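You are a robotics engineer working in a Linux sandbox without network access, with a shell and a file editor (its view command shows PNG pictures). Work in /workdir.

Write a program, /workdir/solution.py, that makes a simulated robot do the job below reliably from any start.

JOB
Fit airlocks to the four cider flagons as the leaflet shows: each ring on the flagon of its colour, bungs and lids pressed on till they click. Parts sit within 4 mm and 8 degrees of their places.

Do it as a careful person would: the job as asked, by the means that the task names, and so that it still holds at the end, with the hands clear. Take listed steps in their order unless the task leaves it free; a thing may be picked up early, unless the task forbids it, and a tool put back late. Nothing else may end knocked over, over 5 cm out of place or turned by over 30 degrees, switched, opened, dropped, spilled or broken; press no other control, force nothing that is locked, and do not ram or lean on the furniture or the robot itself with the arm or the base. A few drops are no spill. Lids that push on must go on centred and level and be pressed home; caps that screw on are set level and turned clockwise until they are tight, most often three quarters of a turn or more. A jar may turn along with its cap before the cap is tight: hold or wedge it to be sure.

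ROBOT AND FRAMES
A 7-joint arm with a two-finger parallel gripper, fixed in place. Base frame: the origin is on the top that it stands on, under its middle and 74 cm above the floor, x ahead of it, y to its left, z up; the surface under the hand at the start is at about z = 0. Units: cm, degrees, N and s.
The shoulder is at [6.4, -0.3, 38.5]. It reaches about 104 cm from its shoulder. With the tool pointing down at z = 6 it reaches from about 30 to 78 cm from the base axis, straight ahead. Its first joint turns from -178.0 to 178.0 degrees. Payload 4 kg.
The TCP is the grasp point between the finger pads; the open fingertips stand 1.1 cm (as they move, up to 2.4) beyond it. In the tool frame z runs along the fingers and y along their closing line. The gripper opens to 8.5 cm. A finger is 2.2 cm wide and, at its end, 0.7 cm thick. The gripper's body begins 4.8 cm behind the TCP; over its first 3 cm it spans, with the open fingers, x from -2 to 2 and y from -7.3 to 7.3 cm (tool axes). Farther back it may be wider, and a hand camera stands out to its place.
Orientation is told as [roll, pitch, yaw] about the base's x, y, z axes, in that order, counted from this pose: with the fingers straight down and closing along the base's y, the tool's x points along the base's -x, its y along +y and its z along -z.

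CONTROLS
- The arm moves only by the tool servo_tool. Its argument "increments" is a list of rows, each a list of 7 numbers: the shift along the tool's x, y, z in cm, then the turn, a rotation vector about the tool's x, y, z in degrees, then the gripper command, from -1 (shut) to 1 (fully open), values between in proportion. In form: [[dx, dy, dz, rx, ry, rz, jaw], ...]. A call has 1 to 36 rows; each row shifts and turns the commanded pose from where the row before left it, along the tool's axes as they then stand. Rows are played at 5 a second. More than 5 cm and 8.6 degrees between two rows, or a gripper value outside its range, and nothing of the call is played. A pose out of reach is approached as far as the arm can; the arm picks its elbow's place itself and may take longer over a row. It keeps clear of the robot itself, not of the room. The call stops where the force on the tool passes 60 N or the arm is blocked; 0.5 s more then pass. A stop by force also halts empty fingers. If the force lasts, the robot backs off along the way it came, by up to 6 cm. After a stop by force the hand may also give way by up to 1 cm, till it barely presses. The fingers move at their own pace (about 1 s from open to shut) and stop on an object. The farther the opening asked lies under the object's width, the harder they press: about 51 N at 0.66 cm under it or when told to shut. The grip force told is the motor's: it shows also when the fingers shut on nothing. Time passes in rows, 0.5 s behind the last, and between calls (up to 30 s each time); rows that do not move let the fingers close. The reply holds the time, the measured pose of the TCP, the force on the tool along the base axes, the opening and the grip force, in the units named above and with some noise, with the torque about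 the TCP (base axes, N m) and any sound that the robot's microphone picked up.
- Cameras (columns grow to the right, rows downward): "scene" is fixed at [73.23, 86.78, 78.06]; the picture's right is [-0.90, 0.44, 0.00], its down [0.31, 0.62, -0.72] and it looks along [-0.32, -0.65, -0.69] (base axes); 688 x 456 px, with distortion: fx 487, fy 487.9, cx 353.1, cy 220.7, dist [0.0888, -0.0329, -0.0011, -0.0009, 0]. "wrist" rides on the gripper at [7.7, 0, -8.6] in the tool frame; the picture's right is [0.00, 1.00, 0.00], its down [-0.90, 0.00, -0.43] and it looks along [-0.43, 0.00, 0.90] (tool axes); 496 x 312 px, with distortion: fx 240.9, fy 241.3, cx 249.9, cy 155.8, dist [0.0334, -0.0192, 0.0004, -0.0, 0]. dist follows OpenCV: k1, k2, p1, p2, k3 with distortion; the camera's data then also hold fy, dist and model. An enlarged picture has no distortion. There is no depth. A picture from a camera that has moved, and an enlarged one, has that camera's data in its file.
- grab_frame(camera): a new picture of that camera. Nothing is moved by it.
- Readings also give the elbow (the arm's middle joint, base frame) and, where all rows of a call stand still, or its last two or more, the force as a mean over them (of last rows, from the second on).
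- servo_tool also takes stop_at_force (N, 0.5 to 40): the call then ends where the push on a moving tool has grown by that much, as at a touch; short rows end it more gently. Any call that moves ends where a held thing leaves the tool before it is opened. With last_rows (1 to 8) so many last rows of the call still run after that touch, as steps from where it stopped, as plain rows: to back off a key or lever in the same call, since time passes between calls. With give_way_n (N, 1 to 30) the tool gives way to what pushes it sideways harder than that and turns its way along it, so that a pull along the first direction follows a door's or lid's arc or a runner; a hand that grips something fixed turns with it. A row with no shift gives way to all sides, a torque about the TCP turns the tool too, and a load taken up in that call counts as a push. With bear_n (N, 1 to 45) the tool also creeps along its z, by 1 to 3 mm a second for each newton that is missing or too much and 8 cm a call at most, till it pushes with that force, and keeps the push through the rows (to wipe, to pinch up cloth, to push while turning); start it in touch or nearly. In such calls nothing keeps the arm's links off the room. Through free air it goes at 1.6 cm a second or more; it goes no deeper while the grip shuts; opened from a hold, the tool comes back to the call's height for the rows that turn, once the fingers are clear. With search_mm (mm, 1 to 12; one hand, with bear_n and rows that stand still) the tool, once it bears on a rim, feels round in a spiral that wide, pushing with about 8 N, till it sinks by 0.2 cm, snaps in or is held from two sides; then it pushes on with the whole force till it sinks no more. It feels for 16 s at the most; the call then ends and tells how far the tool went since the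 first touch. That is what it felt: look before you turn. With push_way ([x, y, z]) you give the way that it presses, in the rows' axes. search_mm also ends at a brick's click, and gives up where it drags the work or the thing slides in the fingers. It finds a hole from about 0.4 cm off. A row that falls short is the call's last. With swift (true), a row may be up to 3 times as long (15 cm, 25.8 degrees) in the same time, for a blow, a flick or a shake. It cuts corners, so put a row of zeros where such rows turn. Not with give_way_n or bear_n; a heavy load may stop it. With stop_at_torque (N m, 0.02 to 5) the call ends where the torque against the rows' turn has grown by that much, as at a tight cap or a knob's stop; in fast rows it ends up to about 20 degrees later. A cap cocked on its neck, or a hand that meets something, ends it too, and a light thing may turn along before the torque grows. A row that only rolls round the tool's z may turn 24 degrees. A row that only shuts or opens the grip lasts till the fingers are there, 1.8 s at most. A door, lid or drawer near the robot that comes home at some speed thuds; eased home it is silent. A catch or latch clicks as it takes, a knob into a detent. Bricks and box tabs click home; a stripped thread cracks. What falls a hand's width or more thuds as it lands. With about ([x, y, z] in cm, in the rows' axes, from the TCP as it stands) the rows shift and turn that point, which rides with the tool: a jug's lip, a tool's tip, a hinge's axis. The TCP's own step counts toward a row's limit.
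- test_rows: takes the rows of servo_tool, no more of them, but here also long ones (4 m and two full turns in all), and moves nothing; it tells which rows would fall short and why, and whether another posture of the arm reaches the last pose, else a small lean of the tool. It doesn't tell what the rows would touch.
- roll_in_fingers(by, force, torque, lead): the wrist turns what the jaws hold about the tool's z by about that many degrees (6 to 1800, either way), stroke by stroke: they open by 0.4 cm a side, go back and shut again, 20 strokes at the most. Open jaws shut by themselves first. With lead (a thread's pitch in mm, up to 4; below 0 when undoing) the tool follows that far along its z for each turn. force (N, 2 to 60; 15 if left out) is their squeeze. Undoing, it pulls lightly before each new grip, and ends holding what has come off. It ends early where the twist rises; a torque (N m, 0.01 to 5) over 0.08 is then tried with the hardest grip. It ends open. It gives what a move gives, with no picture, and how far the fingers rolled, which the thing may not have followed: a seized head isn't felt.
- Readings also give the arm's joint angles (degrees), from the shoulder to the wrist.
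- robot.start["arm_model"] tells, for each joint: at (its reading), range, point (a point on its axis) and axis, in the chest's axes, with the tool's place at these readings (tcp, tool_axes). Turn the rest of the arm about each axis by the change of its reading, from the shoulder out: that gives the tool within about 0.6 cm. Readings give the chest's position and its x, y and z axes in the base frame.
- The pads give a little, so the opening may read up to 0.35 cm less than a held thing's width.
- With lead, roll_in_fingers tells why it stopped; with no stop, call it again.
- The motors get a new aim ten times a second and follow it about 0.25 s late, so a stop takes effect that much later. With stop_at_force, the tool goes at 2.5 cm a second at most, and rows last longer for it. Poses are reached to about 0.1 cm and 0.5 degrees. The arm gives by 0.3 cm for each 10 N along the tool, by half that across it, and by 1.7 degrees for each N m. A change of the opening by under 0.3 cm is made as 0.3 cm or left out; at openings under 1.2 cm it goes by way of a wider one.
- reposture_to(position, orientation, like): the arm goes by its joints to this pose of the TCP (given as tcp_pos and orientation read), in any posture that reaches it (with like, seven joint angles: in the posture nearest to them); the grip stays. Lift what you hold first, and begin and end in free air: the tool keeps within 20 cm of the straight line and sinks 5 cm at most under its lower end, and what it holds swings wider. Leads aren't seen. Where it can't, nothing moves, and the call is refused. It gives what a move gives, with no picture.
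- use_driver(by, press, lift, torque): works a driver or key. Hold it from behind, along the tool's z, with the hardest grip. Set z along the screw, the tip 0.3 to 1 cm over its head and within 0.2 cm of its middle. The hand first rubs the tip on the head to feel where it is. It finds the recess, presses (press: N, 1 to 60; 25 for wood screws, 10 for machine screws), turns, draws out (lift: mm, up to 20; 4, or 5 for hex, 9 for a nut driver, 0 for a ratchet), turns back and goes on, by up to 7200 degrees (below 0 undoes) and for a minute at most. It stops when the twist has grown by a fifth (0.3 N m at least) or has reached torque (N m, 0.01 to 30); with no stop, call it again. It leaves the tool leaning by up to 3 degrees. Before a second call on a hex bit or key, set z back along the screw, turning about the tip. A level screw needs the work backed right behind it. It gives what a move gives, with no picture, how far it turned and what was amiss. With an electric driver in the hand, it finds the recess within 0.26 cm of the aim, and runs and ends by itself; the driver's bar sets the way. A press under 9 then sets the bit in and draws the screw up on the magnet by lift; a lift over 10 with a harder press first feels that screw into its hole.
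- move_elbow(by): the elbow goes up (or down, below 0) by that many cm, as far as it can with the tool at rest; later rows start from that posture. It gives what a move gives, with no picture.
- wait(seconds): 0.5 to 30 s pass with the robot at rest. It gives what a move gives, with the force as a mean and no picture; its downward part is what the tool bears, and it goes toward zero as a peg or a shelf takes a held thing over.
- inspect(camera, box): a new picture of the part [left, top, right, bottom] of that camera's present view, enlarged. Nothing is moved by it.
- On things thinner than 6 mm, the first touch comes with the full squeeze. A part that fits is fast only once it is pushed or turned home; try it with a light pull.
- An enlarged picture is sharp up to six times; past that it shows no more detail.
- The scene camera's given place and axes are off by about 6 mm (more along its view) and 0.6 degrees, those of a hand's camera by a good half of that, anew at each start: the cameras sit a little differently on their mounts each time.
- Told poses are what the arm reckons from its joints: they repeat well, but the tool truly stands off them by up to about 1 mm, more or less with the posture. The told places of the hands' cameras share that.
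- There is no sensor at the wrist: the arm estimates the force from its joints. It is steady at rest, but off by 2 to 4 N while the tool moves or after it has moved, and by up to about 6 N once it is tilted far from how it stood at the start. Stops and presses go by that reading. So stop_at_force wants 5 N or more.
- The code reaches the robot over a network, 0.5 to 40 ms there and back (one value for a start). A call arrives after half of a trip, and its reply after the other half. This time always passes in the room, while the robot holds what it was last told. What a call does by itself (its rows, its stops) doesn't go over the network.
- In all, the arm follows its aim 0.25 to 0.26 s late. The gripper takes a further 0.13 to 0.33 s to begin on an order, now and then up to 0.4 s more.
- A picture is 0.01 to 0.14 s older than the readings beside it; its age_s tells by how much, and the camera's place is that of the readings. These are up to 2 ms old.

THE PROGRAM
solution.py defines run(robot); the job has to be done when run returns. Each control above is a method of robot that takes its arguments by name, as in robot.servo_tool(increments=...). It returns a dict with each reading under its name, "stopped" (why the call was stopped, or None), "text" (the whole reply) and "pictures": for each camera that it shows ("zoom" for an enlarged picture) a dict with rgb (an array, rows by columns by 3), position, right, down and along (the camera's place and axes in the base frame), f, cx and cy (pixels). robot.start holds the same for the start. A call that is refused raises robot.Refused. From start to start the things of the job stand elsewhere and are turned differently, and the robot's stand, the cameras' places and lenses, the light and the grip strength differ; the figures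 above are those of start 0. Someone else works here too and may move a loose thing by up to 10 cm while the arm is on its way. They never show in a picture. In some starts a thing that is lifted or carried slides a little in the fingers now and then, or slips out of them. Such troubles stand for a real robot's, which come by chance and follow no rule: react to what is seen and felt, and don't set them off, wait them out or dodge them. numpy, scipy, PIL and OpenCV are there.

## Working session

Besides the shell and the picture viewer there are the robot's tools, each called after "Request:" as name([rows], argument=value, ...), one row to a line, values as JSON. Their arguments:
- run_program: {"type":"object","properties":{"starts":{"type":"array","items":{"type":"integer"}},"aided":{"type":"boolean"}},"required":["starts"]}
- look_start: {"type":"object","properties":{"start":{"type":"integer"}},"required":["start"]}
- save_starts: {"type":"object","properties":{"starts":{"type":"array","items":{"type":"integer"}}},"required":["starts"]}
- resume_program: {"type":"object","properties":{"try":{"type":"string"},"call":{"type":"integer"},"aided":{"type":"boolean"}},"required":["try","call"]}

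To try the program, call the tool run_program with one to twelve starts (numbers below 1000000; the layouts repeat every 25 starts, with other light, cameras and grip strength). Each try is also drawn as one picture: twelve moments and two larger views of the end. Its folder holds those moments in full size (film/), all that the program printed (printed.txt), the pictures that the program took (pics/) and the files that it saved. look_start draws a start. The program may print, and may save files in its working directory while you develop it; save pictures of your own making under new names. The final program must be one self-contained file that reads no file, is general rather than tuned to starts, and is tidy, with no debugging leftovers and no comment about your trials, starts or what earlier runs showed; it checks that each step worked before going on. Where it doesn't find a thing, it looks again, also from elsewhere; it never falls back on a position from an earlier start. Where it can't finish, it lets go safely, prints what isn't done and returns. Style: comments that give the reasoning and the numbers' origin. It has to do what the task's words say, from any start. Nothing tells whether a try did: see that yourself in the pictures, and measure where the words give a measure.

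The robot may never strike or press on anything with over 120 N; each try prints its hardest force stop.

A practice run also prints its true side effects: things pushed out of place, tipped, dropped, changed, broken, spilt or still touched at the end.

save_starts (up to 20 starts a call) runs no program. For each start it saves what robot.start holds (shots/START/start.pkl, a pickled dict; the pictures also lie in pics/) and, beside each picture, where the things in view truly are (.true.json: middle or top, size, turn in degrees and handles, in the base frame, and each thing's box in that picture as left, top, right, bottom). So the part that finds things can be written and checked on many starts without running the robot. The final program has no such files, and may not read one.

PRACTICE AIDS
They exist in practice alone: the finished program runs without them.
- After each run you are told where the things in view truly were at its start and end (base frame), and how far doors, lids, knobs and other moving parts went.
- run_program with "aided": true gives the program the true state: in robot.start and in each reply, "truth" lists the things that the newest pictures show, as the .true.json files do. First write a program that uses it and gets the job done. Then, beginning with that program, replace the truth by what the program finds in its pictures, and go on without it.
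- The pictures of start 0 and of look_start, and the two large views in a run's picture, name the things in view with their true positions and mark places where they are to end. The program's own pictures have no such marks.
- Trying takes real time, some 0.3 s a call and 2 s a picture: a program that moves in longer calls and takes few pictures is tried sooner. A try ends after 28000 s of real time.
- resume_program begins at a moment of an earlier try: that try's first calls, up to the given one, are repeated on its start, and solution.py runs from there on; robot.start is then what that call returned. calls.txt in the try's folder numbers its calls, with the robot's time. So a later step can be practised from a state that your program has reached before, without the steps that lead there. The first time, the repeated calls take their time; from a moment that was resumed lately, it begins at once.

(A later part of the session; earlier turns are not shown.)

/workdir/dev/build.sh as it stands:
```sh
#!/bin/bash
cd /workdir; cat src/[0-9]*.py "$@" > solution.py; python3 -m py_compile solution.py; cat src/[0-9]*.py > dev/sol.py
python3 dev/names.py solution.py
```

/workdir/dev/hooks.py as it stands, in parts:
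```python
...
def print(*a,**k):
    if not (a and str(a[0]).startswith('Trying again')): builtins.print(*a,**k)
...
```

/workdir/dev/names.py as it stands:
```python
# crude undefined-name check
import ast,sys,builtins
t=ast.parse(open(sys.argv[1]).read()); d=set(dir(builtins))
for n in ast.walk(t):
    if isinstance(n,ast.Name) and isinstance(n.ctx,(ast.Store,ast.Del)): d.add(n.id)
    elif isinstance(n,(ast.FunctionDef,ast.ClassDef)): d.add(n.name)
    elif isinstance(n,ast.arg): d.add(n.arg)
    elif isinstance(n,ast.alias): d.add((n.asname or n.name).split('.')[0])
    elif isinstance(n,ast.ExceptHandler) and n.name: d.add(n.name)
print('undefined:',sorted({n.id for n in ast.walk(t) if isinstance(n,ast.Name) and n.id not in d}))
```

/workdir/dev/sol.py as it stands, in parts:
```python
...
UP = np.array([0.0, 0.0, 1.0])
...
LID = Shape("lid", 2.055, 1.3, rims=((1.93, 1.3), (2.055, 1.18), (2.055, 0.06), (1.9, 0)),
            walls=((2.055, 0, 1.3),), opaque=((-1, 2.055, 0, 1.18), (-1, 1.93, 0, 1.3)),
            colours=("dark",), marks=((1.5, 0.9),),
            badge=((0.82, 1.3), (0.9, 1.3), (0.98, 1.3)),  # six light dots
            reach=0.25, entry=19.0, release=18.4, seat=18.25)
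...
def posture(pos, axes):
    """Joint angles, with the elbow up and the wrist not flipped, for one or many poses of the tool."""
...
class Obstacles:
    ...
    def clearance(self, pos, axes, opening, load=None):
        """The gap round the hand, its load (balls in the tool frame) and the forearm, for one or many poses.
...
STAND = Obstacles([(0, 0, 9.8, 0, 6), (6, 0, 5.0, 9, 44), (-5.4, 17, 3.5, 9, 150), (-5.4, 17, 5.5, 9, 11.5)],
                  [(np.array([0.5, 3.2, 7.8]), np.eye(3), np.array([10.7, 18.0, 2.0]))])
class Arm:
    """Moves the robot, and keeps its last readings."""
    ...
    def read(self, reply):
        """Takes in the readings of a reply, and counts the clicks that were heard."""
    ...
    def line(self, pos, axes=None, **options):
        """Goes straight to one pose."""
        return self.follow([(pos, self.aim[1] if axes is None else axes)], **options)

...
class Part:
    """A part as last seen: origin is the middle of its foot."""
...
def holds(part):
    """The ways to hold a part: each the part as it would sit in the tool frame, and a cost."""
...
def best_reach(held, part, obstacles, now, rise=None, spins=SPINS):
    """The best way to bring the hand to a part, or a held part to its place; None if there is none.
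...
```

Request:
run_program(starts=[75,103,105,106,110,112])

```text
start 75: the program ran to its end; ended at 1352 s after 596 calls; force stops 0; side effects: none; picture: runs/020_start75/film.png
truly, at the start (base frame, cm): airlock cup middle [62.8, 14.6, 3.9], turned 31.0 degrees; airlock cup middle [74.7, 42.6, 1.7], turned -24.0 degrees; float bell middle [45.4, -3.1, 1.7], turned 49.0 degrees; airlock cup middle [63.9, 1.8, 3.9], turned -55.0 degrees; rubber bung middle [56.8, 4.9, 1.5], turned 83.0 degrees; airlock lid middle [45.8, -14.4, 0.7], turned 150.0 degrees; airlock lid middle [53.9, -3.3, 0.7], turned -72.0 degrees; rubber bung middle [49.2, 32.7, 1.5], turned -6.0 degrees; leaflet middle [69.4, -14.9, 13.3], turned -135.0 degrees
truly, at the end (base frame, cm): neck ring middle [54.6, 22.0, 11.0], turned -165.0 degrees; float bell middle [34.8, 2.1, 16.3], turned -54.0 degrees; neck ring middle [47.8, 15.4, 11.0], turned 55.0 degrees; airlock cup middle [34.6, 2.1, 15.1], turned -79.0 degrees; float bell middle [41.4, 8.6, 16.3], turned 65.0 degrees; neck ring middle [41.2, 8.8, 11.0], turned 145.0 degrees; airlock cup middle [47.9, 15.3, 15.1], turned -32.0 degrees; neck ring middle [34.6, 2.0, 11.0], turned 16.0 degrees; airlock cup middle [41.3, 8.7, 15.1], turned -167.0 degrees; rubber bung middle [47.9, 15.3, 12.4], turned 101.0 degrees; airlock lid middle [47.9, 15.3, 18.9], turned 143.0 degrees; rubber bung middle [41.2, 8.7, 12.4], turned 74.0 degrees; airlock lid middle [34.6, 2.1, 18.9], turned -109.0 degrees; rubber bung middle [34.6, 2.1, 12.4], turned -163.0 degrees; airlock lid middle [41.3, 8.7, 18.9], turned -64.0 degrees; airlock lid middle [54.5, 22.0, 18.9], turned 103.0 degrees

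start 103: the program ran to its end; ended at 1363 s after 629 calls; force stops 0; side effects: none; picture: runs/020_start103/film.png
truly, at the start (base frame, cm): neck ring middle [35.1, -14.5, 0.6], turned 176.0 degrees; airlock cup middle [64.8, 8.4, 3.9], turned 128.0 degrees; float bell middle [66.9, 43.8, 1.7], turned -131.0 degrees; neck ring middle [35.7, 15.8, 0.6], turned 166.0 degrees; airlock cup middle [54.1, 40.0, 3.9], turned -172.0 degrees; float bell middle [41.2, 24.8, 1.7], turned -28.0 degrees; neck ring middle [30.7, -30.8, 0.6], turned -81.0 degrees; airlock cup middle [67.7, 33.8, 1.7], turned 22.0 degrees; float bell middle [55.2, 28.7, 1.7], turned -131.0 degrees; neck ring middle [57.6, 0.1, 0.6], turned 168.0 degrees; airlock cup middle [47.4, 29.7, 3.9], turned 52.0 degrees; float bell middle [50.0, -4.3, 1.7], turned 57.0 degrees; rubber bung middle [66.4, 50.1, 1.5], turned 56.0 degrees; airlock lid middle [54.6, -8.2, 0.7], turned 30.0 degrees; rubber bung middle [68.8, -2.5, 1.5], turned 93.0 degrees; airlock lid middle [27.4, -4.3, 0.7], turned -32.0 degrees
truly, at the end (base frame, cm): neck ring middle [61.5, 22.0, 11.0], turned -159.0 degrees; airlock cup middle [55.0, 15.3, 15.1], turned 105.0 degrees; float bell middle [55.0, 15.3, 16.3], turned -163.0 degrees; neck ring middle [55.0, 15.3, 11.0], turned 152.0 degrees; airlock cup middle [48.3, 8.7, 15.1], turned 162.0 degrees; float bell middle [48.2, 8.7, 16.3], turned -56.0 degrees; neck ring middle [48.3, 8.7, 11.0], turned -6.0 degrees; airlock cup middle [61.6, 22.0, 15.1], turned 106.0 degrees; neck ring middle [41.7, 2.1, 11.0], turned -176.0 degrees; airlock cup middle [41.7, 2.1, 15.1], turned 30.0 degrees; float bell middle [41.6, 2.0, 16.3], turned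 36.0 degrees; rubber bung middle [61.6, 22.0, 12.4], turned 33.0 degrees; airlock lid middle [61.6, 22.0, 18.9], turned 53.0 degrees; rubber bung middle [41.6, 2.1, 12.4], turned 106.0 degrees; airlock lid middle [41.7, 2.1, 18.9], turned -40.0 degrees; rubber bung middle [54.9, 15.3, 12.4], turned 88.0 degrees

start 105: the program ran to its end; ended at 1676 s after 727 calls; force stops 0; side effects: none; picture: runs/020_start105/film.png
truly, at the start (base frame, cm): neck ring middle [43.0, -14.9, 0.6], turned 125.0 degrees; airlock cup middle [84.6, 3.5, 3.9], turned -156.0 degrees; float bell middle [28.9, 16.9, 1.7], turned -14.0 degrees; neck ring middle [21.4, -17.5, 0.6], turned 176.0 degrees; airlock cup middle [54.3, -0.8, 3.9], turned 55.0 degrees; float bell middle [53.9, 20.4, 1.7], turned -56.0 degrees; neck ring middle [17.4, 2.9, 0.6], turned -87.0 degrees; airlock cup middle [75.9, 25.7, 1.7], turned 134.0 degrees; float bell middle [47.8, -20.4, 1.7], turned -51.0 degrees; neck ring middle [14.1, -29.8, 0.6], turned 28.0 degrees; airlock cup middle [60.5, -5.3, 3.9], turned -152.0 degrees; float bell middle [43.3, -5.9, 1.7], turned 152.0 degrees; rubber bung middle [58.2, 31.9, 1.5], turned -145.0 degrees; airlock lid middle [19.6, -7.8, 0.7], turned 66.0 degrees; rubber bung middle [48.2, 31.2, 1.5], turned 103.0 degrees; airlock lid middle [49.3, -8.9, 0.7], turned 176.0 degrees
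truly, at the end (base frame, cm): neck ring middle [51.0, 11.4, 11.0], turned 148.0 degrees; airlock cup middle [51.0, 11.4, 15.1], turned -80.0 degrees; float bell middle [30.9, -8.8, 16.3], turned -55.0 degrees; neck ring middle [44.4, 4.7, 11.0], turned -144.0 degrees; airlock cup middle [37.7, -1.9, 15.1], turned 78.0 degrees; float bell middle [51.0, 11.5, 16.3], turned -109.0 degrees; neck ring middle [37.6, -1.9, 11.0], turned -109.0 degrees; airlock cup middle [44.4, 4.8, 15.1], turned 146.0 degrees; float bell middle [37.9, -1.9, 16.3], turned -41.0 degrees; neck ring middle [31.1, -8.5, 11.0], turned 88.0 degrees; airlock cup middle [31.0, -8.6, 15.1], turned -151.0 degrees; float bell middle [44.3, 4.8, 16.3], turned -176.0 degrees; rubber bung middle [44.3, 4.7, 12.4], turned -163.0 degrees; airlock lid middle [51.0, 11.4, 18.9], turned -131.0 degrees; rubber bung middle [31.0, -8.6, 12.4], turned 67.0 degrees; airlock lid middle [37.7, -1.9, 18.9], turned -90.0 degrees

start 106: the program ran to its end; ended at 1318 s after 600 calls; force stops 0; side effects: none; picture: runs/020_start106/film.png
truly, at the start (base frame, cm): neck ring middle [37.4, 16.8, 0.6], turned 179.0 degrees; airlock cup middle [72.2, 39.8, 3.9], turned 75.0 degrees; float bell middle [26.4, -14.8, 1.7], turned 26.0 degrees; neck ring middle [16.5, -9.5, 0.6], turned -130.0 degrees; airlock cup middle [62.2, 42.0, 3.9], turned -145.0 degrees; float bell middle [51.7, -19.1, 1.7], turned -155.0 degrees; neck ring middle [21.1, -17.8, 0.6], turned -128.0 degrees; airlock cup middle [52.5, 23.2, 3.9], turned 4.0 degrees; float bell middle [60.5, 23.9, 1.7], turned 164.0 degrees; neck ring middle [21.1, -32.3, 0.6], turned -166.0 degrees; airlock cup middle [80.8,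 9.6, 3.9], turned -27.0 degrees; float bell middle [47.6, -21.0, 1.7], turned 152.0 degrees; rubber bung middle [62.8, 3.5, 1.5], turned -135.0 degrees; airlock lid middle [21.3, 12.3, 0.7], turned 87.0 degrees; rubber bung middle [42.7, 31.6, 1.5], turned -154.0 degrees; airlock lid middle [47.9, -8.3, 0.7], turned 123.0 degrees
truly, at the end (base frame, cm): neck ring middle [54.6, 14.9, 11.0], turned 105.0 degrees; airlock cup middle [41.3, 1.6, 15.1], turned 121.0 degrees; float bell middle [34.6, -4.8, 16.3], turned 48.0 degrees; neck ring middle [47.9, 8.3, 11.0], turned -115.0 degrees; airlock cup middle [34.6, -5.0, 15.1], turned 163.0 degrees; float bell middle [41.5, 1.6, 16.3], turned -163.0 degrees; neck ring middle [41.3, 1.7, 11.0], turned -136.0 degrees; airlock cup middle [47.9, 8.3, 15.1], turned -25.0 degrees; float bell middle [54.4, 15.0, 16.3], turned 163.0 degrees; neck ring middle [34.6, -5.0, 11.0], turned -105.0 degrees; airlock cup middle [54.5, 14.9, 15.1], turned 48.0 degrees; float bell middle [47.8, 8.4, 16.3], turned -177.0 degrees; rubber bung middle [54.5, 14.9, 12.4], turned -75.0 degrees; airlock lid middle [41.3, 1.6, 18.9], turned 24.0 degrees; rubber bung middle [41.2, 1.6, 12.4], turned 175.0 degrees; airlock lid middle [54.5, 14.9, 18.9], turned 75.0 degrees

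start 110: the program ran to its end; ended at 1412 s after 643 calls; force stops 0; side effects: none; picture: runs/020_start110/film.png
truly, at the start (base frame, cm): neck ring middle [47.9, -25.4, 0.6], turned -149.0 degrees; airlock cup middle [73.2, 42.9, 3.9], turned 109.0 degrees; float bell middle [38.8, 18.5, 1.7], turned 108.0 degrees; neck ring middle [37.1, 26.7, 0.6], turned 111.0 degrees; airlock cup middle [56.5, 52.4, 3.9], turned -135.0 degrees; float bell middle [52.2, 2.4, 1.7], turned 83.0 degrees; neck ring middle [30.1, 22.3, 0.6], turned -141.0 degrees; airlock cup middle [86.9, 24.3, 3.9], turned -111.0 degrees; float bell middle [52.3, -4.9, 1.7], turned -103.0 degrees; neck ring middle [40.9, -15.0, 0.6], turned 76.0 degrees; airlock cup middle [63.6, 40.9, 3.9], turned 147.0 degrees; float bell middle [41.2, 36.2, 1.7], turned -152.0 degrees; rubber bung middle [54.3, 42.4, 1.5], turned -64.0 degrees; airlock lid middle [37.8, -4.7, 0.7], turned -28.0 degrees; rubber bung middle [65.4, 17.5, 1.5], turned -169.0 degrees; airlock lid middle [28.8, -10.6, 0.7], turned -46.0 degrees
truly, at the end (base frame, cm): neck ring middle [61.7, 29.1, 11.0], turned -97.0 degrees; airlock cup middle [41.6, 9.1, 15.1], turned 168.0 degrees; float bell middle [55.1, 22.2, 16.3], turned 90.0 degrees; neck ring middle [55.1, 22.4, 11.0], turned 89.0 degrees; airlock cup middle [61.6, 29.1, 15.1], turned -135.0 degrees; float bell middle [41.6, 9.1, 16.3], turned 75.0 degrees; neck ring middle [48.4, 15.8, 11.0], turned -134.0 degrees; airlock cup middle [55.0, 22.4, 15.1], turned -18.0 degrees; float bell middle [48.5, 15.7, 16.3], turned -44.0 degrees; neck ring middle [41.6, 9.1, 11.0], turned 129.0 degrees; airlock cup middle [48.3, 15.8, 15.1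], turned 110.0 degrees; float bell middle [61.5, 29.2, 16.3], turned -173.0 degrees; rubber bung middle [41.6, 9.1, 12.4], turned -85.0 degrees; airlock lid middle [48.3, 15.8, 18.9], turned -27.0 degrees; rubber bung middle [54.9, 22.4, 12.4], turned 136.0 degrees; airlock lid middle [61.6, 29.1, 18.9], turned -83.0 degrees

start 112: the program ran to its end; ended at 1450 s after 646 calls; force stops 0; side effects: none; picture: runs/020_start112/film.png
truly, at the start (base frame, cm): neck ring middle [43.1, -13.8, 0.6], turned 50.0 degrees; airlock cup middle [51.7, 26.8, 3.9], turned -70.0 degrees; float bell middle [47.5, 18.4, 1.7], turned 1.0 degrees; neck ring middle [17.8, 1.2, 0.6], turned -45.0 degrees; airlock cup middle [57.7, -7.5, 3.9], turned -36.0 degrees; float bell middle [64.2, -3.3, 1.7], turned 98.0 degrees; neck ring middle [31.5, -24.4, 0.6], turned -168.0 degrees; airlock cup middle [77.3, 2.2, 3.9], turned 102.0 degrees; float bell middle [54.4, -0.1, 1.7], turned 159.0 degrees; airlock cup middle [69.5, 19.9, 3.9], turned -130.0 degrees; float bell middle [37.6, -17.7, 1.7], turned -56.0 degrees; rubber bung middle [42.5, 24.0, 1.5], turned -13.0 degrees; airlock lid middle [42.5, -24.0, 0.7], turned 37.0 degrees; rubber bung middle [49.6, -8.5, 1.5], turned 10.0 degrees; airlock lid middle [15.2, -27.5, 0.7], turned 111.0 degrees; rubber bung middle [30.5, 19.3, 1.5], turned 25.0 degrees
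truly, at the end (base frame, cm): neck ring middle [47.5, 7.8, 11.0], turned 140.0 degrees; airlock cup middle [47.5, 7.8, 15.1], turned -50.0 degrees; float bell middle [40.9, 1.2, 16.3], turned 43.0 degrees; neck ring middle [40.8, 1.2, 11.0], turned 45.0 degrees; airlock cup middle [40.8, 1.2, 15.1], turned 40.0 degrees; float bell middle [34.2, -5.4, 16.3], turned 104.0 degrees; neck ring middle [34.2, -5.5, 11.0], turned -138.0 degrees; airlock cup middle [34.2, -5.4, 15.1], turned 58.0 degrees; float bell middle [47.3, 7.9, 16.3], turned 158.0 degrees; neck ring middle [27.6, -12.1, 11.0], turned -158.0 degrees; airlock cup middle [27.5, -12.1, 15.1], turned -156.0 degrees; float bell middle [27.4, -12.1, 16.3], turned -47.0 degrees; rubber bung middle [47.4, 7.8, 12.4], turned -26.0 degrees; airlock lid middle [40.8, 1.2, 18.9], turned 45.0 degrees; rubber bung middle [27.5, -12.1, 12.4], turned 75.0 degrees; airlock lid middle [27.5, -12.1, 18.9], turned 74.0 degrees
```

```bash
cd /workdir; for s in 75 103 105 106 110 112; do echo "== $s: $(tail -1 runs/020_start$s/dev.txt)  askew $(grep -c ASKEW runs/020_start$s/dev.txt) press $(grep -c '] press' runs/020_start$s/dev.txt)"; grep -E "TROUBLE|STOP|HEARD|STRAIGHTEN" runs/020_start$s/dev.txt | cut -c1-130; cat runs/020_start$s/printed.txt; done
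```

```text
== 75: [1352|163] real 1283.83 cpu 179.55 [5, 5, 5, 5]  askew 3 press 8
[1218|148] TROUBLE the lid isn't home [47.57 15.73 29.55] []
== 103: [1363|165] real 1337.41 cpu 203.87 [5, 5, 5, 5]  askew 6 press 8
[323|42] TROUBLE the bung isn't home [61.56 21.82 23.87] []
[1068|130] TROUBLE the lid isn't home [48.15  9.   29.52] []
[1126|137] TROUBLE the lid isn't home [54.64 15.62 29.54] []
[1293|157] TROUBLE the lid isn't home [54.6  15.34 29.6 ] []
== 105: [1676|201] real 1538.71 cpu 264.29 [5, 5, 5, 5]  askew 9 press 8
[917|112] TROUBLE the lid isn't home [37.24 -1.61 29.57] []
[943|114] TROUBLE the arm falls short of the lid [ 18.46 -15.13  14.79] []
[1047|127] TROUBLE the lid isn't home [43.94  4.95 29.58] []
[1096|134] TROUBLE the lid isn't home [37.41 -2.16 29.67] []
[1147|141] TROUBLE the lid isn't home [44.3   5.16 29.5 ] []
[1175|143] TROUBLE the arm falls short of the lid [ 18.6  -14.94  14.29] []
[1226|150] TROUBLE the lid isn't home [37.34 -1.85 29.54] []
[1306|158] TROUBLE the arm falls short of the lid [ 18.45 -15.15  14.86] []
[1383|166] TROUBLE the arm falls short of the lid [ 18.48 -14.96  14.66] []
[1404|168] TROUBLE there is less room round the lid than it seemed [22.31  2.91 12.37] []
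[1412|170] TROUBLE there is less room round the lid than it seemed [19.52 -6.9  12.05] []
[1412|170] TROUBLE the fingers can't get at the lid [19.52 -6.9  12.05] []
[1459|176] TROUBLE there is less room round the lid than it seemed [19.29 -8.7  12.54] []
[1473|178] TROUBLE the arm falls short of the lid [ 18.53 -14.92  14.6 ] []
[1494|180] TROUBLE there is less room round the lid than it seemed [22.34  3.03 12.43] []
[1494|180] TROUBLE the fingers can't get at the lid [22.34  3.03 12.43] []
[1534|186] TROUBLE the arm falls short of the lid [ 18.51 -15.07  14.77] []
[1554|188] TROUBLE there is less room round the lid than it seemed [22.35  2.85 12.46] []
[1617|195] TROUBLE the lid isn't home [55.15  3.75 24.33] []
== 106: [1318|154] real 1244.7 cpu 180.04 [5, 5, 5, 5]  askew 7 press 8
[235|32] TROUBLE the red ring isn't home [54.54 15.14 22.62] []
[1093|128] TROUBLE the lid isn't home [34.48 -4.88 29.59] []
[1148|135] TROUBLE the lid isn't home [54.36 15.11 29.66] []
[1202|142] TROUBLE the lid isn't home [34.7  -4.85 29.59] []
== 110: [1412|173] real 1341.41 cpu 195.26 [5, 5, 5, 5]  askew 5 press 7
[336|42] TROUBLE the bung isn't home [54.98 22.34 23.92] []
[867|102] TROUBLE the fingers didn't get the bell [39.03 18.49 14.3 ] []
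[1037|128] TROUBLE the lid isn't home [55.13 22.23 29.43] []
[1098|135] TROUBLE the lid isn't home [41.66  9.15 29.47] []
[1236|150] TROUBLE the lid isn't home [61.64 29.05 29.49] []
== 112: [1450|176] real 1340.67 cpu 206.62 [5, 5, 5, 5]  askew 5 press 8
[299|38] TROUBLE the fingers didn't get the bung [49.48 -8.57 13.92] []
[440|57] TROUBLE the bung isn't home [40.66  1.37 23.89] []
[694|85] HEARD heard: thud [48.7  -6.66 19.11]
[694|85] TROUBLE the part has left the fingers [48.7  -6.66 19.11] ['heard: thud', 'stopped in row 11: the held thing left the too
[1157|141] TROUBLE the lid isn't home [ 27.23 -11.89  29.57] []
[1281|154] TROUBLE the lid isn't home [47.31  8.07 29.48] []
[1328|161] TROUBLE the lid isn't home [ 27.68 -11.85  29.55] []
```

```bash
cd /workdir && awk '/\[917\|/{f=1} f' runs/020_start105/dev.txt | grep -vE "\] (target|fitted|down|held|ASKEW|press|rec)" | cut -c1-260 | head -75; grep -l "falls short" runs/01[345]_start*/dev.txt
```

```text
[917|112] TROUBLE the lid isn't home [37.24 -1.61 29.57] []
[917|112] plan lid [19.35 -7.81  0.65] 0.0 0.92 14.22
[933|114] hover lid [19.35 -7.81  0.  ] [ 0.15  0.26 -0.  ] [-0.  0.  1.] 0.94 1.37 0.0
[943|114] TROUBLE the arm falls short of the lid [ 18.46 -15.13  14.79] []
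[943|114] plan lid [ 37.76 -26.61   0.65] 0.0 0.9 1.59
[949|116] hover lid [ 37.82 -26.37  -0.  ] [-0.06 -0.12 -0.  ] [0. 0. 1.] 0.91 1.35 0.0
[959|116] grip None [-0.13  0.   -0.99] [-0.01  0.01 -0.02] 4.08 16.9 [ 1.  -0.6  0.4]
[995|120] plan lid [ 35.67 -35.79   0.65] 0.0 0.83 1.67
[1002|122] hover lid [ 35.67 -35.79  -0.  ] [-0.05 -0.01 -0.  ] [0. 0. 1.] 0.94 1.37 0.0
[1013|122] grip None [ 0.  0. -1.] [-0.1  -0.04  0.09] 4.05 18.5 [ 0.1 -0.7  0.3]
[1047|127] TROUBLE the lid isn't home [43.94  4.95 29.58] []
[1047|127] plan lid [37.7  -2.3  19.22] 19.67 1.0 1.41
[1056|129] hover lid [37.6  -2.1  18.61] [-0.05  0.1   0.  ] [ 0.15 -0.3   0.94] 0.85 1.32 0.0
[1065|129] grip None [ 0.  0. -1.] [ 0.05 -0.08 -0.  ] 4.05 17.7 [-0.6 -0.8  1. ]
[1096|134] TROUBLE the lid isn't home [37.41 -2.16 29.67] []
[1096|134] plan lid [44.77  4.86 19.16] 21.37 1.0 1.53
[1107|136] hover lid [44.54  4.89 18.56] [-0.06  0.    0.  ] [ 0.36 -0.05  0.93] 0.78 1.22 0.0
[1116|136] grip None [ 0.13  0.   -0.99] [ 0.05 -0.03  0.08] 4.08 17.6 [ 1.4 -0.7  0.6]
[1147|141] TROUBLE the lid isn't home [44.3   5.16 29.5 ] []
[1147|141] plan lid [19.5  -7.56  0.65] 0.0 0.92 16.94
[1165|143] hover lid [19.5  -7.56 -0.  ] [0.01 0.01 0.  ] [ 0. -0.  1.] 0.96 1.38 0.0
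[1175|143] TROUBLE the arm falls short of the lid [ 18.6  -14.94  14.29] []
[1175|143] plan lid [37.68 -2.25 19.24] 15.89 1.0 1.44
[1186|145] hover lid [37.58 -2.1  18.62] [-0.04  0.33  0.  ] [ 0.14 -0.23  0.96] 0.99 1.26 0.0
[1195|145] grip None [ 0.  0. -1.] [ 0.05 -0.07 -0.05] 4.08 20.5 [-0.3 -0.3  1.3]
[1226|150] TROUBLE the lid isn't home [37.34 -1.85 29.54] []
[1226|150] plan lid [44.61  4.75 19.27] 19.78 1.0 1.42
[1237|152] hover lid [44.43  4.87 18.66] [-0.12 -0.27 -0.  ] [ 0.28 -0.19  0.94] 0.82 1.76 0.0
[1246|152] grip None [ 0.  0. -1.] [ 0.11  0.12 -0.05] 4.08 16.7 [-0.2 -0.4  1.6]
[1283|156] plan lid [19.5  -7.55  0.65] 0.0 0.92 17.82
[1296|158] hover lid [19.5  -7.55 -0.  ] [-0.02  0.04  0.  ] [ 0. -0.  1.] 0.92 1.35 0.0
[1306|158] TROUBLE the arm falls short of the lid [ 18.45 -15.15  14.86] []
[1306|158] plan lid [37.18 -2.04 19.27] 15.7 1.0 2.0
[1318|160] hover lid [37.33 -1.95 18.64] [ 0.04 -0.01 -0.  ] [-0.23 -0.14  0.96] 0.89 1.68 0.0
[1326|160] grip None [-0.13  0.   -0.99] [-0.02  0.08  0.02] 4.11 18.9 [-0.4 -0.3 -0.3]
[1361|164] plan lid [19.49 -7.51  0.65] 0.0 0.92 16.49
[1373|166] hover lid [19.49 -7.51  0.  ] [ 0.03 -0.    0.  ] [ 0. -0.  1.] 0.92 1.33 0.0
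[1383|166] TROUBLE the arm falls short of the lid [ 18.48 -14.96  14.66] []
[1383|166] plan lid [19.51 -7.51  0.65] 0.01 0.92 18.99
[1404|168] hover lid [19.51 -7.51  0.  ] [-0.15 -0.61  0.  ] [ 0. -0.  1.] 0.7 1.82 0.0
[1404|168] TROUBLE there is less room round the lid than it seemed [22.31  2.91 12.37] []
[1404|168] plan lid [19.37 -8.12  0.65] 0.0 0.92 20.92
[1404|168] narrow [19.53 -6.92 12.13]
[1412|170] hover lid [19.37 -8.12  0.  ] [ 0.07  0.4  -0.  ] [ 0. -0.  1.] 0.92 1.51 0.0
[1412|170] TROUBLE there is less room round the lid than it seemed [19.52 -6.9  12.05] []
[1412|170] plan lid [19.44 -7.72  0.65] 0.0 0.92 inf
[1412|170] move lid [19.44 -7.72  0.65] 0.0 inf
[1412|170] TROUBLE the fingers can't get at the lid [19.52 -6.9  12.05] []
[1451|174] examine lid [19.4  -7.86  0.65] 0.0 0.94 -> [19.28 -8.07  0.66] 0.24 0.86
[1451|174] plan lid [19.28 -8.07  0.66] 0.24 0.86 20.12
[1459|176] hover lid [19.28 -8.07  0.01] [0.21 0.5  0.  ] [0. 0. 1.] 0.92 1.33 0.0
[1459|176] TROUBLE there is less room round the lid than it seemed [19.29 -8.7  12.54] []
[1459|176] plan lid [19.49 -7.57  0.66] 0.23 0.86 16.12
[1463|178] hover lid [19.49 -7.58  0.01] [0.01 0.03 0.  ] [0. 0. 1.] 0.92 1.35 0.0
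[1473|178] TROUBLE the arm falls short of the lid [ 18.53 -14.92  14.6 ] []
[1473|178] plan lid [19.5  -7.54  0.66] 0.23 0.86 21.77
[1494|180] hover lid [19.5  -7.54  0.01] [-0.12 -0.56  0.  ] [0. 0. 1.] 0.7 1.82 0.0
[1494|180] TROUBLE there is less room round the lid than it seemed [22.34  3.03 12.43] []
[1494|180] plan lid [19.38 -8.1   0.66] 0.23 0.86 inf
[1494|180] move lid [19.38 -8.1   0.66] 0.23 inf
[1494|180] TROUBLE the fingers can't get at the lid [22.34  3.03 12.43] []
[1516|184] examine lid [19.48 -7.54  0.66] 0.23 0.94 -> [19.49 -7.57  0.65] 0.0 0.93
[1516|184] plan lid [19.49 -7.57  0.65] 0.0 0.93 17.69
[1524|186] hover lid [19.49 -7.57  0.  ] [ 0.01 -0.01 -0.  ] [0. 0. 1.] 0.94 1.41 0.0
[1534|186] TROUBLE the arm falls short of the lid [ 18.51 -15.07  14.77] []
[1534|186] plan lid [19.5  -7.58  0.65] 0.0 0.93 19.5
[1554|188] hover lid [19.5  -7.58  0.  ] [-0.12 -0.56  0.  ] [0. 0. 1.] 0.68 1.8 0.0
[1554|188] TROUBLE there is less room round the lid than it seemed [22.35  2.85 12.46] []
[1554|188] plan lid [19.38 -8.13  0.65] 0.01 0.93 21.39
[1554|188] narrow [19.54 -6.93 12.13]
[1562|190] hover lid [19.38 -8.13  0.  ] [ 0.05  0.38 -0.  ] [0. 0. 1.] 0.93 1.49 0.0
[1572|190] grip None [ 0.87  0.   -0.5 ] [ 0.09  0.07 -0.09] 4.05 19.4 [ 0.1 -1.2  0.3]
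[1575|190] narrow [54.31  2.87 24.24]
[1617|195] TROUBLE the lid isn't home [55.15  3.75 24.33] []
[1617|195] plan lid [50.42 11.13 19.18] 20.54 1.0 1.94
runs/014_start55/dev.txt
```

```bash
cd /workdir && awk '$2>915 && $2<946' runs/020_start105/calls.txt | tr '\n' ';'; echo; grep -E "falls short|less room|get at" runs/014_start55/dev.txt | cut -c1-200
cat > dev/probe.py <<'E'

def rows_to(arm,poses):
    rows=[]; pos,axes=arm.aim
    for g,ga in poses:
        rows.append([*map(float,axes.T@(g-pos)),*map(float,Rotation.from_matrix(axes.T@ga).as_rotvec(degrees=True)),0.5]); pos,axes=g,ga
    return rows
def run(robot):
    arm=Arm(robot); print(arm.pos,arm.axes.round(2).tolist(),arm.reply.get('joint angles'),posture(arm.pos,arm.axes))
    lid=Part(LID,'dark',np.array([19.5,-7.55,0]),UP); n=0
    for held,c in holds(lid)[::4]:
        r=best_reach(held,lid,STAND,posture(arm.pos,arm.axes))
        if r and n<4:
            n+=1; t=time.time(); o=robot.test_rows(increments=rows_to(arm,[(r.pos+r.back,r.axes),(r.pos,r.axes)]))
            print(held.axis,r.spin,r.cost,posture(r.pos,r.axes),time.time()-t,[k for k in o],o['text'][:600])
E
dev/build.sh dev/hooks.py dev/probe.py
```

```text
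400 916.6 s servo_tool;401 916.6 s inspect;402 931.1 s servo_tool;403 932.9 s servo_tool;404 932.9 s grab_frame;405 933.1 s inspect;406 934.8 s servo_tool;407 939.1 s servo_tool;408 941.2 s servo_tool;409 942.9 s servo_tool;
[1485|195] TROUBLE the arm falls short of the lid [ 18.44 -15.15  14.62] []
[1506|197] TROUBLE there is less room round the lid than it seemed [22.35  2.83 12.46] []
undefined: []
```

Request:
resume_program(try="020_start105", call=406)

```text
start 105: the program ran to its end; ended at 935 s after 1 calls; force stops 0; side effects: none; picture: runs/021_start105/film.png
truly, at the start (base frame, cm): neck ring middle [43.0, -14.9, 0.6], turned 125.0 degrees; airlock cup middle [84.6, 3.5, 3.9], turned -156.0 degrees; float bell middle [28.9, 16.9, 1.7], turned -14.0 degrees; neck ring middle [21.4, -17.5, 0.6], turned 176.0 degrees; airlock cup middle [54.3, -0.8, 3.9], turned 55.0 degrees; float bell middle [53.9, 20.4, 1.7], turned -56.0 degrees; neck ring middle [17.4, 2.9, 0.6], turned -87.0 degrees; airlock cup middle [75.9, 25.7, 1.7], turned 134.0 degrees; float bell middle [47.8, -20.4, 1.7], turned -51.0 degrees; neck ring middle [14.1, -29.8, 0.6], turned 28.0 degrees; airlock cup middle [60.5, -5.3, 3.9], turned -152.0 degrees; float bell middle [43.3, -5.9, 1.7], turned 152.0 degrees; rubber bung middle [58.2, 31.9, 1.5], turned -145.0 degrees; airlock lid middle [19.6, -7.8, 0.7], turned 66.0 degrees; rubber bung middle [48.2, 31.2, 1.5], turned 103.0 degrees; airlock lid middle [49.3, -8.9, 0.7], turned 176.0 degrees
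truly, at the end (base frame, cm): neck ring middle [51.0, 11.4, 11.0], turned 148.0 degrees; airlock cup middle [51.0, 11.4, 15.1], turned -81.0 degrees; float bell middle [30.9, -8.6, 16.3], turned -59.0 degrees; neck ring middle [44.4, 4.7, 11.0], turned -144.0 degrees; airlock cup middle [37.7, -1.9, 15.1], turned 77.0 degrees; float bell middle [50.8, 11.4, 16.3], turned -110.0 degrees; neck ring middle [37.6, -1.9, 11.0], turned -109.0 degrees; airlock cup middle [44.3, 4.8, 15.1], turned 147.0 degrees; float bell middle [37.7, -1.8, 16.3], turned -42.0 degrees; neck ring middle [31.1, -8.5, 11.0], turned 88.0 degrees; airlock cup middle [31.0, -8.6, 15.1], turned -151.0 degrees; float bell middle [44.1, 4.7, 16.3], turned -176.0 degrees; rubber bung middle [44.3, 4.7, 12.4], turned -163.0 degrees; airlock lid middle [19.6, -7.8, 0.7], turned 66.0 degrees; rubber bung middle [31.0, -8.6, 12.4], turned 67.0 degrees; airlock lid middle [37.9, -2.3, 19.3], turned 171.0 degrees
[ 18.64 -13.84  12.54] [[-0.11, -0.99, 0.07], [-0.86, 0.13, 0.5], [-0.5, -0.0, -0.87]] [-36.4, 49.9, 48.6, 134.0, -51.8, 58.8, 32.5] [-70.17  40.45  -0.   132.68 -23.12  36.31  -5.03]
[-0.38  0.   -0.92] 142.5 1.1900905692667827 [-32.98  55.92  -0.   136.16  -9.53  10.49   5.2 ] 0.0936286449432373 ['stopped', 'text', 'every row is in reach', 'pictures'] every row is in reach
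```

```bash
cd /workdir && python3 - <<'E'
s=open('dev/probe.py').read()
s=s[:s.index('def run')]+'''def run(robot):
    arm=Arm(robot); arm.opening=arm.width; p0,a0=arm.pos,arm.axes; goal=p0+a0[:,2]*12.0
    print(robot.start['arm_model']['joints'] if 0 else '', goal, posture(goal,a0), STAND.clearance(goal,a0,arm.width))
    print(robot.test_rows(increments=rows_to(arm,[(p0+a0[:,2]*k,a0) for k in (3,6,9,12)]))['text'][:900])
    arm.line(p0+a0[:,2]*11,step=.5,stop_at_force=7); print([l for l in arm.reply['text'].split('\\n') if l.split(':')[0] not in ('ft_force','chest position','chest axes','wrist_torque')])
    for dq in (3,): print(robot.move_elbow(by=8)['text'][:700])
'''
open('dev/probe.py','w').write(s)
E
dev/build.sh dev/hooks.py dev/probe.py
```

```text
undefined: []
```

Request:
resume_program(try="020_start105", call=406)

```text
start 105: the program ran to its end; ended at 941 s after 3 calls; force stops 0; side effects: none; picture: runs/022_start105/film.png
truly, at the start (base frame, cm): neck ring middle [43.0, -14.9, 0.6], turned 125.0 degrees; airlock cup middle [84.6, 3.5, 3.9], turned -156.0 degrees; float bell middle [28.9, 16.9, 1.7], turned -14.0 degrees; neck ring middle [21.4, -17.5, 0.6], turned 176.0 degrees; airlock cup middle [54.3, -0.8, 3.9], turned 55.0 degrees; float bell middle [53.9, 20.4, 1.7], turned -56.0 degrees; neck ring middle [17.4, 2.9, 0.6], turned -87.0 degrees; airlock cup middle [75.9, 25.7, 1.7], turned 134.0 degrees; float bell middle [47.8, -20.4, 1.7], turned -51.0 degrees; neck ring middle [14.1, -29.8, 0.6], turned 28.0 degrees; airlock cup middle [60.5, -5.3, 3.9], turned -152.0 degrees; float bell middle [43.3, -5.9, 1.7], turned 152.0 degrees; rubber bung middle [58.2, 31.9, 1.5], turned -145.0 degrees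; airlock lid middle [19.6, -7.8, 0.7], turned 66.0 degrees; rubber bung middle [48.2, 31.2, 1.5], turned 103.0 degrees; airlock lid middle [49.3, -8.9, 0.7], turned 176.0 degrees
truly, at the end (base frame, cm): neck ring middle [51.0, 11.4, 11.0], turned 148.0 degrees; airlock cup middle [51.0, 11.4, 15.1], turned -81.0 degrees; float bell middle [30.9, -8.6, 16.3], turned -59.0 degrees; neck ring middle [44.4, 4.7, 11.0], turned -144.0 degrees; airlock cup middle [37.7, -1.9, 15.1], turned 77.0 degrees; float bell middle [50.8, 11.4, 16.3], turned -110.0 degrees; neck ring middle [37.6, -1.9, 11.0], turned -109.0 degrees; airlock cup middle [44.3, 4.8, 15.1], turned 147.0 degrees; float bell middle [37.7, -1.8, 16.3], turned -42.0 degrees; neck ring middle [31.1, -8.5, 11.0], turned 88.0 degrees; airlock cup middle [31.0, -8.6, 15.1], turned -151.0 degrees; float bell middle [44.1, 4.7, 16.3], turned -176.0 degrees; rubber bung middle [44.3, 4.7, 12.4], turned -163.0 degrees; airlock lid middle [19.6, -7.8, 0.7], turned 66.0 degrees; rubber bung middle [31.0, -8.6, 12.4], turned 67.0 degrees; airlock lid middle [37.9, -2.3, 19.3], turned 171.0 degrees
 [19.46 -7.88  2.16] [-63.98  61.97  -0.   139.04 -74.21  16.86  43.8 ] 0.8405159049725363
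would fall short: row 3, 4 (row 3: the arm would meet the robot's body; short by 0.4 cm and 0.0 degrees; no clear posture reaches the last pose from here; it does with the tool turned by [-9.0, 11.0, 5.0] degrees about the base axes)
['t: 938.9', 'tcp_pos: [19.16, -9.45, 5.05]', 'orientation: [-0.2, -30.1, 82.6]', 'grip_width: 4.89', 'finger_force: 0.1', 'joint angles: [-39.2, 61.8, 36.2, 139.3, -73.2, 49.1, 48.1]', 'elbow: [34.51, -24.09, 58.02]', "out of reach, approached as far as the arm can: row 18 (row 18: the arm would meet the robot's body; short by 0.3 cm and 0.0 degrees)", "joints allow a turn about the tool's z of: [150.0, -280.0]"]
t: 940.7
tcp_pos: [19.19, -9.53, 5.03]
orientation: [-0.2, -30.1, 82.6]
ft_force: [1.3, 0.6, -0.4]
wrist_torque: [0.08, 0.23, 0.02]
grip_width: 4.89
finger_force: 0.1
joint angles: [-62.6, 55.4, 4.8, 138.4, -57.4, 23.0, 28.5]
elbow: [21.51, -31.01, 62.31]
out of reach, approached as far as the arm can: row 1
chest position: [0.01, -0.01, 38.48]
chest axes: [[1.0, 0.0, 0.0], [0.0, 1.0, 0.0], [0.0, 0.0, 1.0]]
```

```bash
cd /workdir && wc -l src/*.py
```

```text
    78 src/0_head.py
    70 src/1_shapes.py
   292 src/2_arm.py
   340 src/3_vision.py
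   155 src/4_bench.py
   398 src/5_parts.py
   126 src/6_plan.py
   571 src/7_job.py
  2030 total
```

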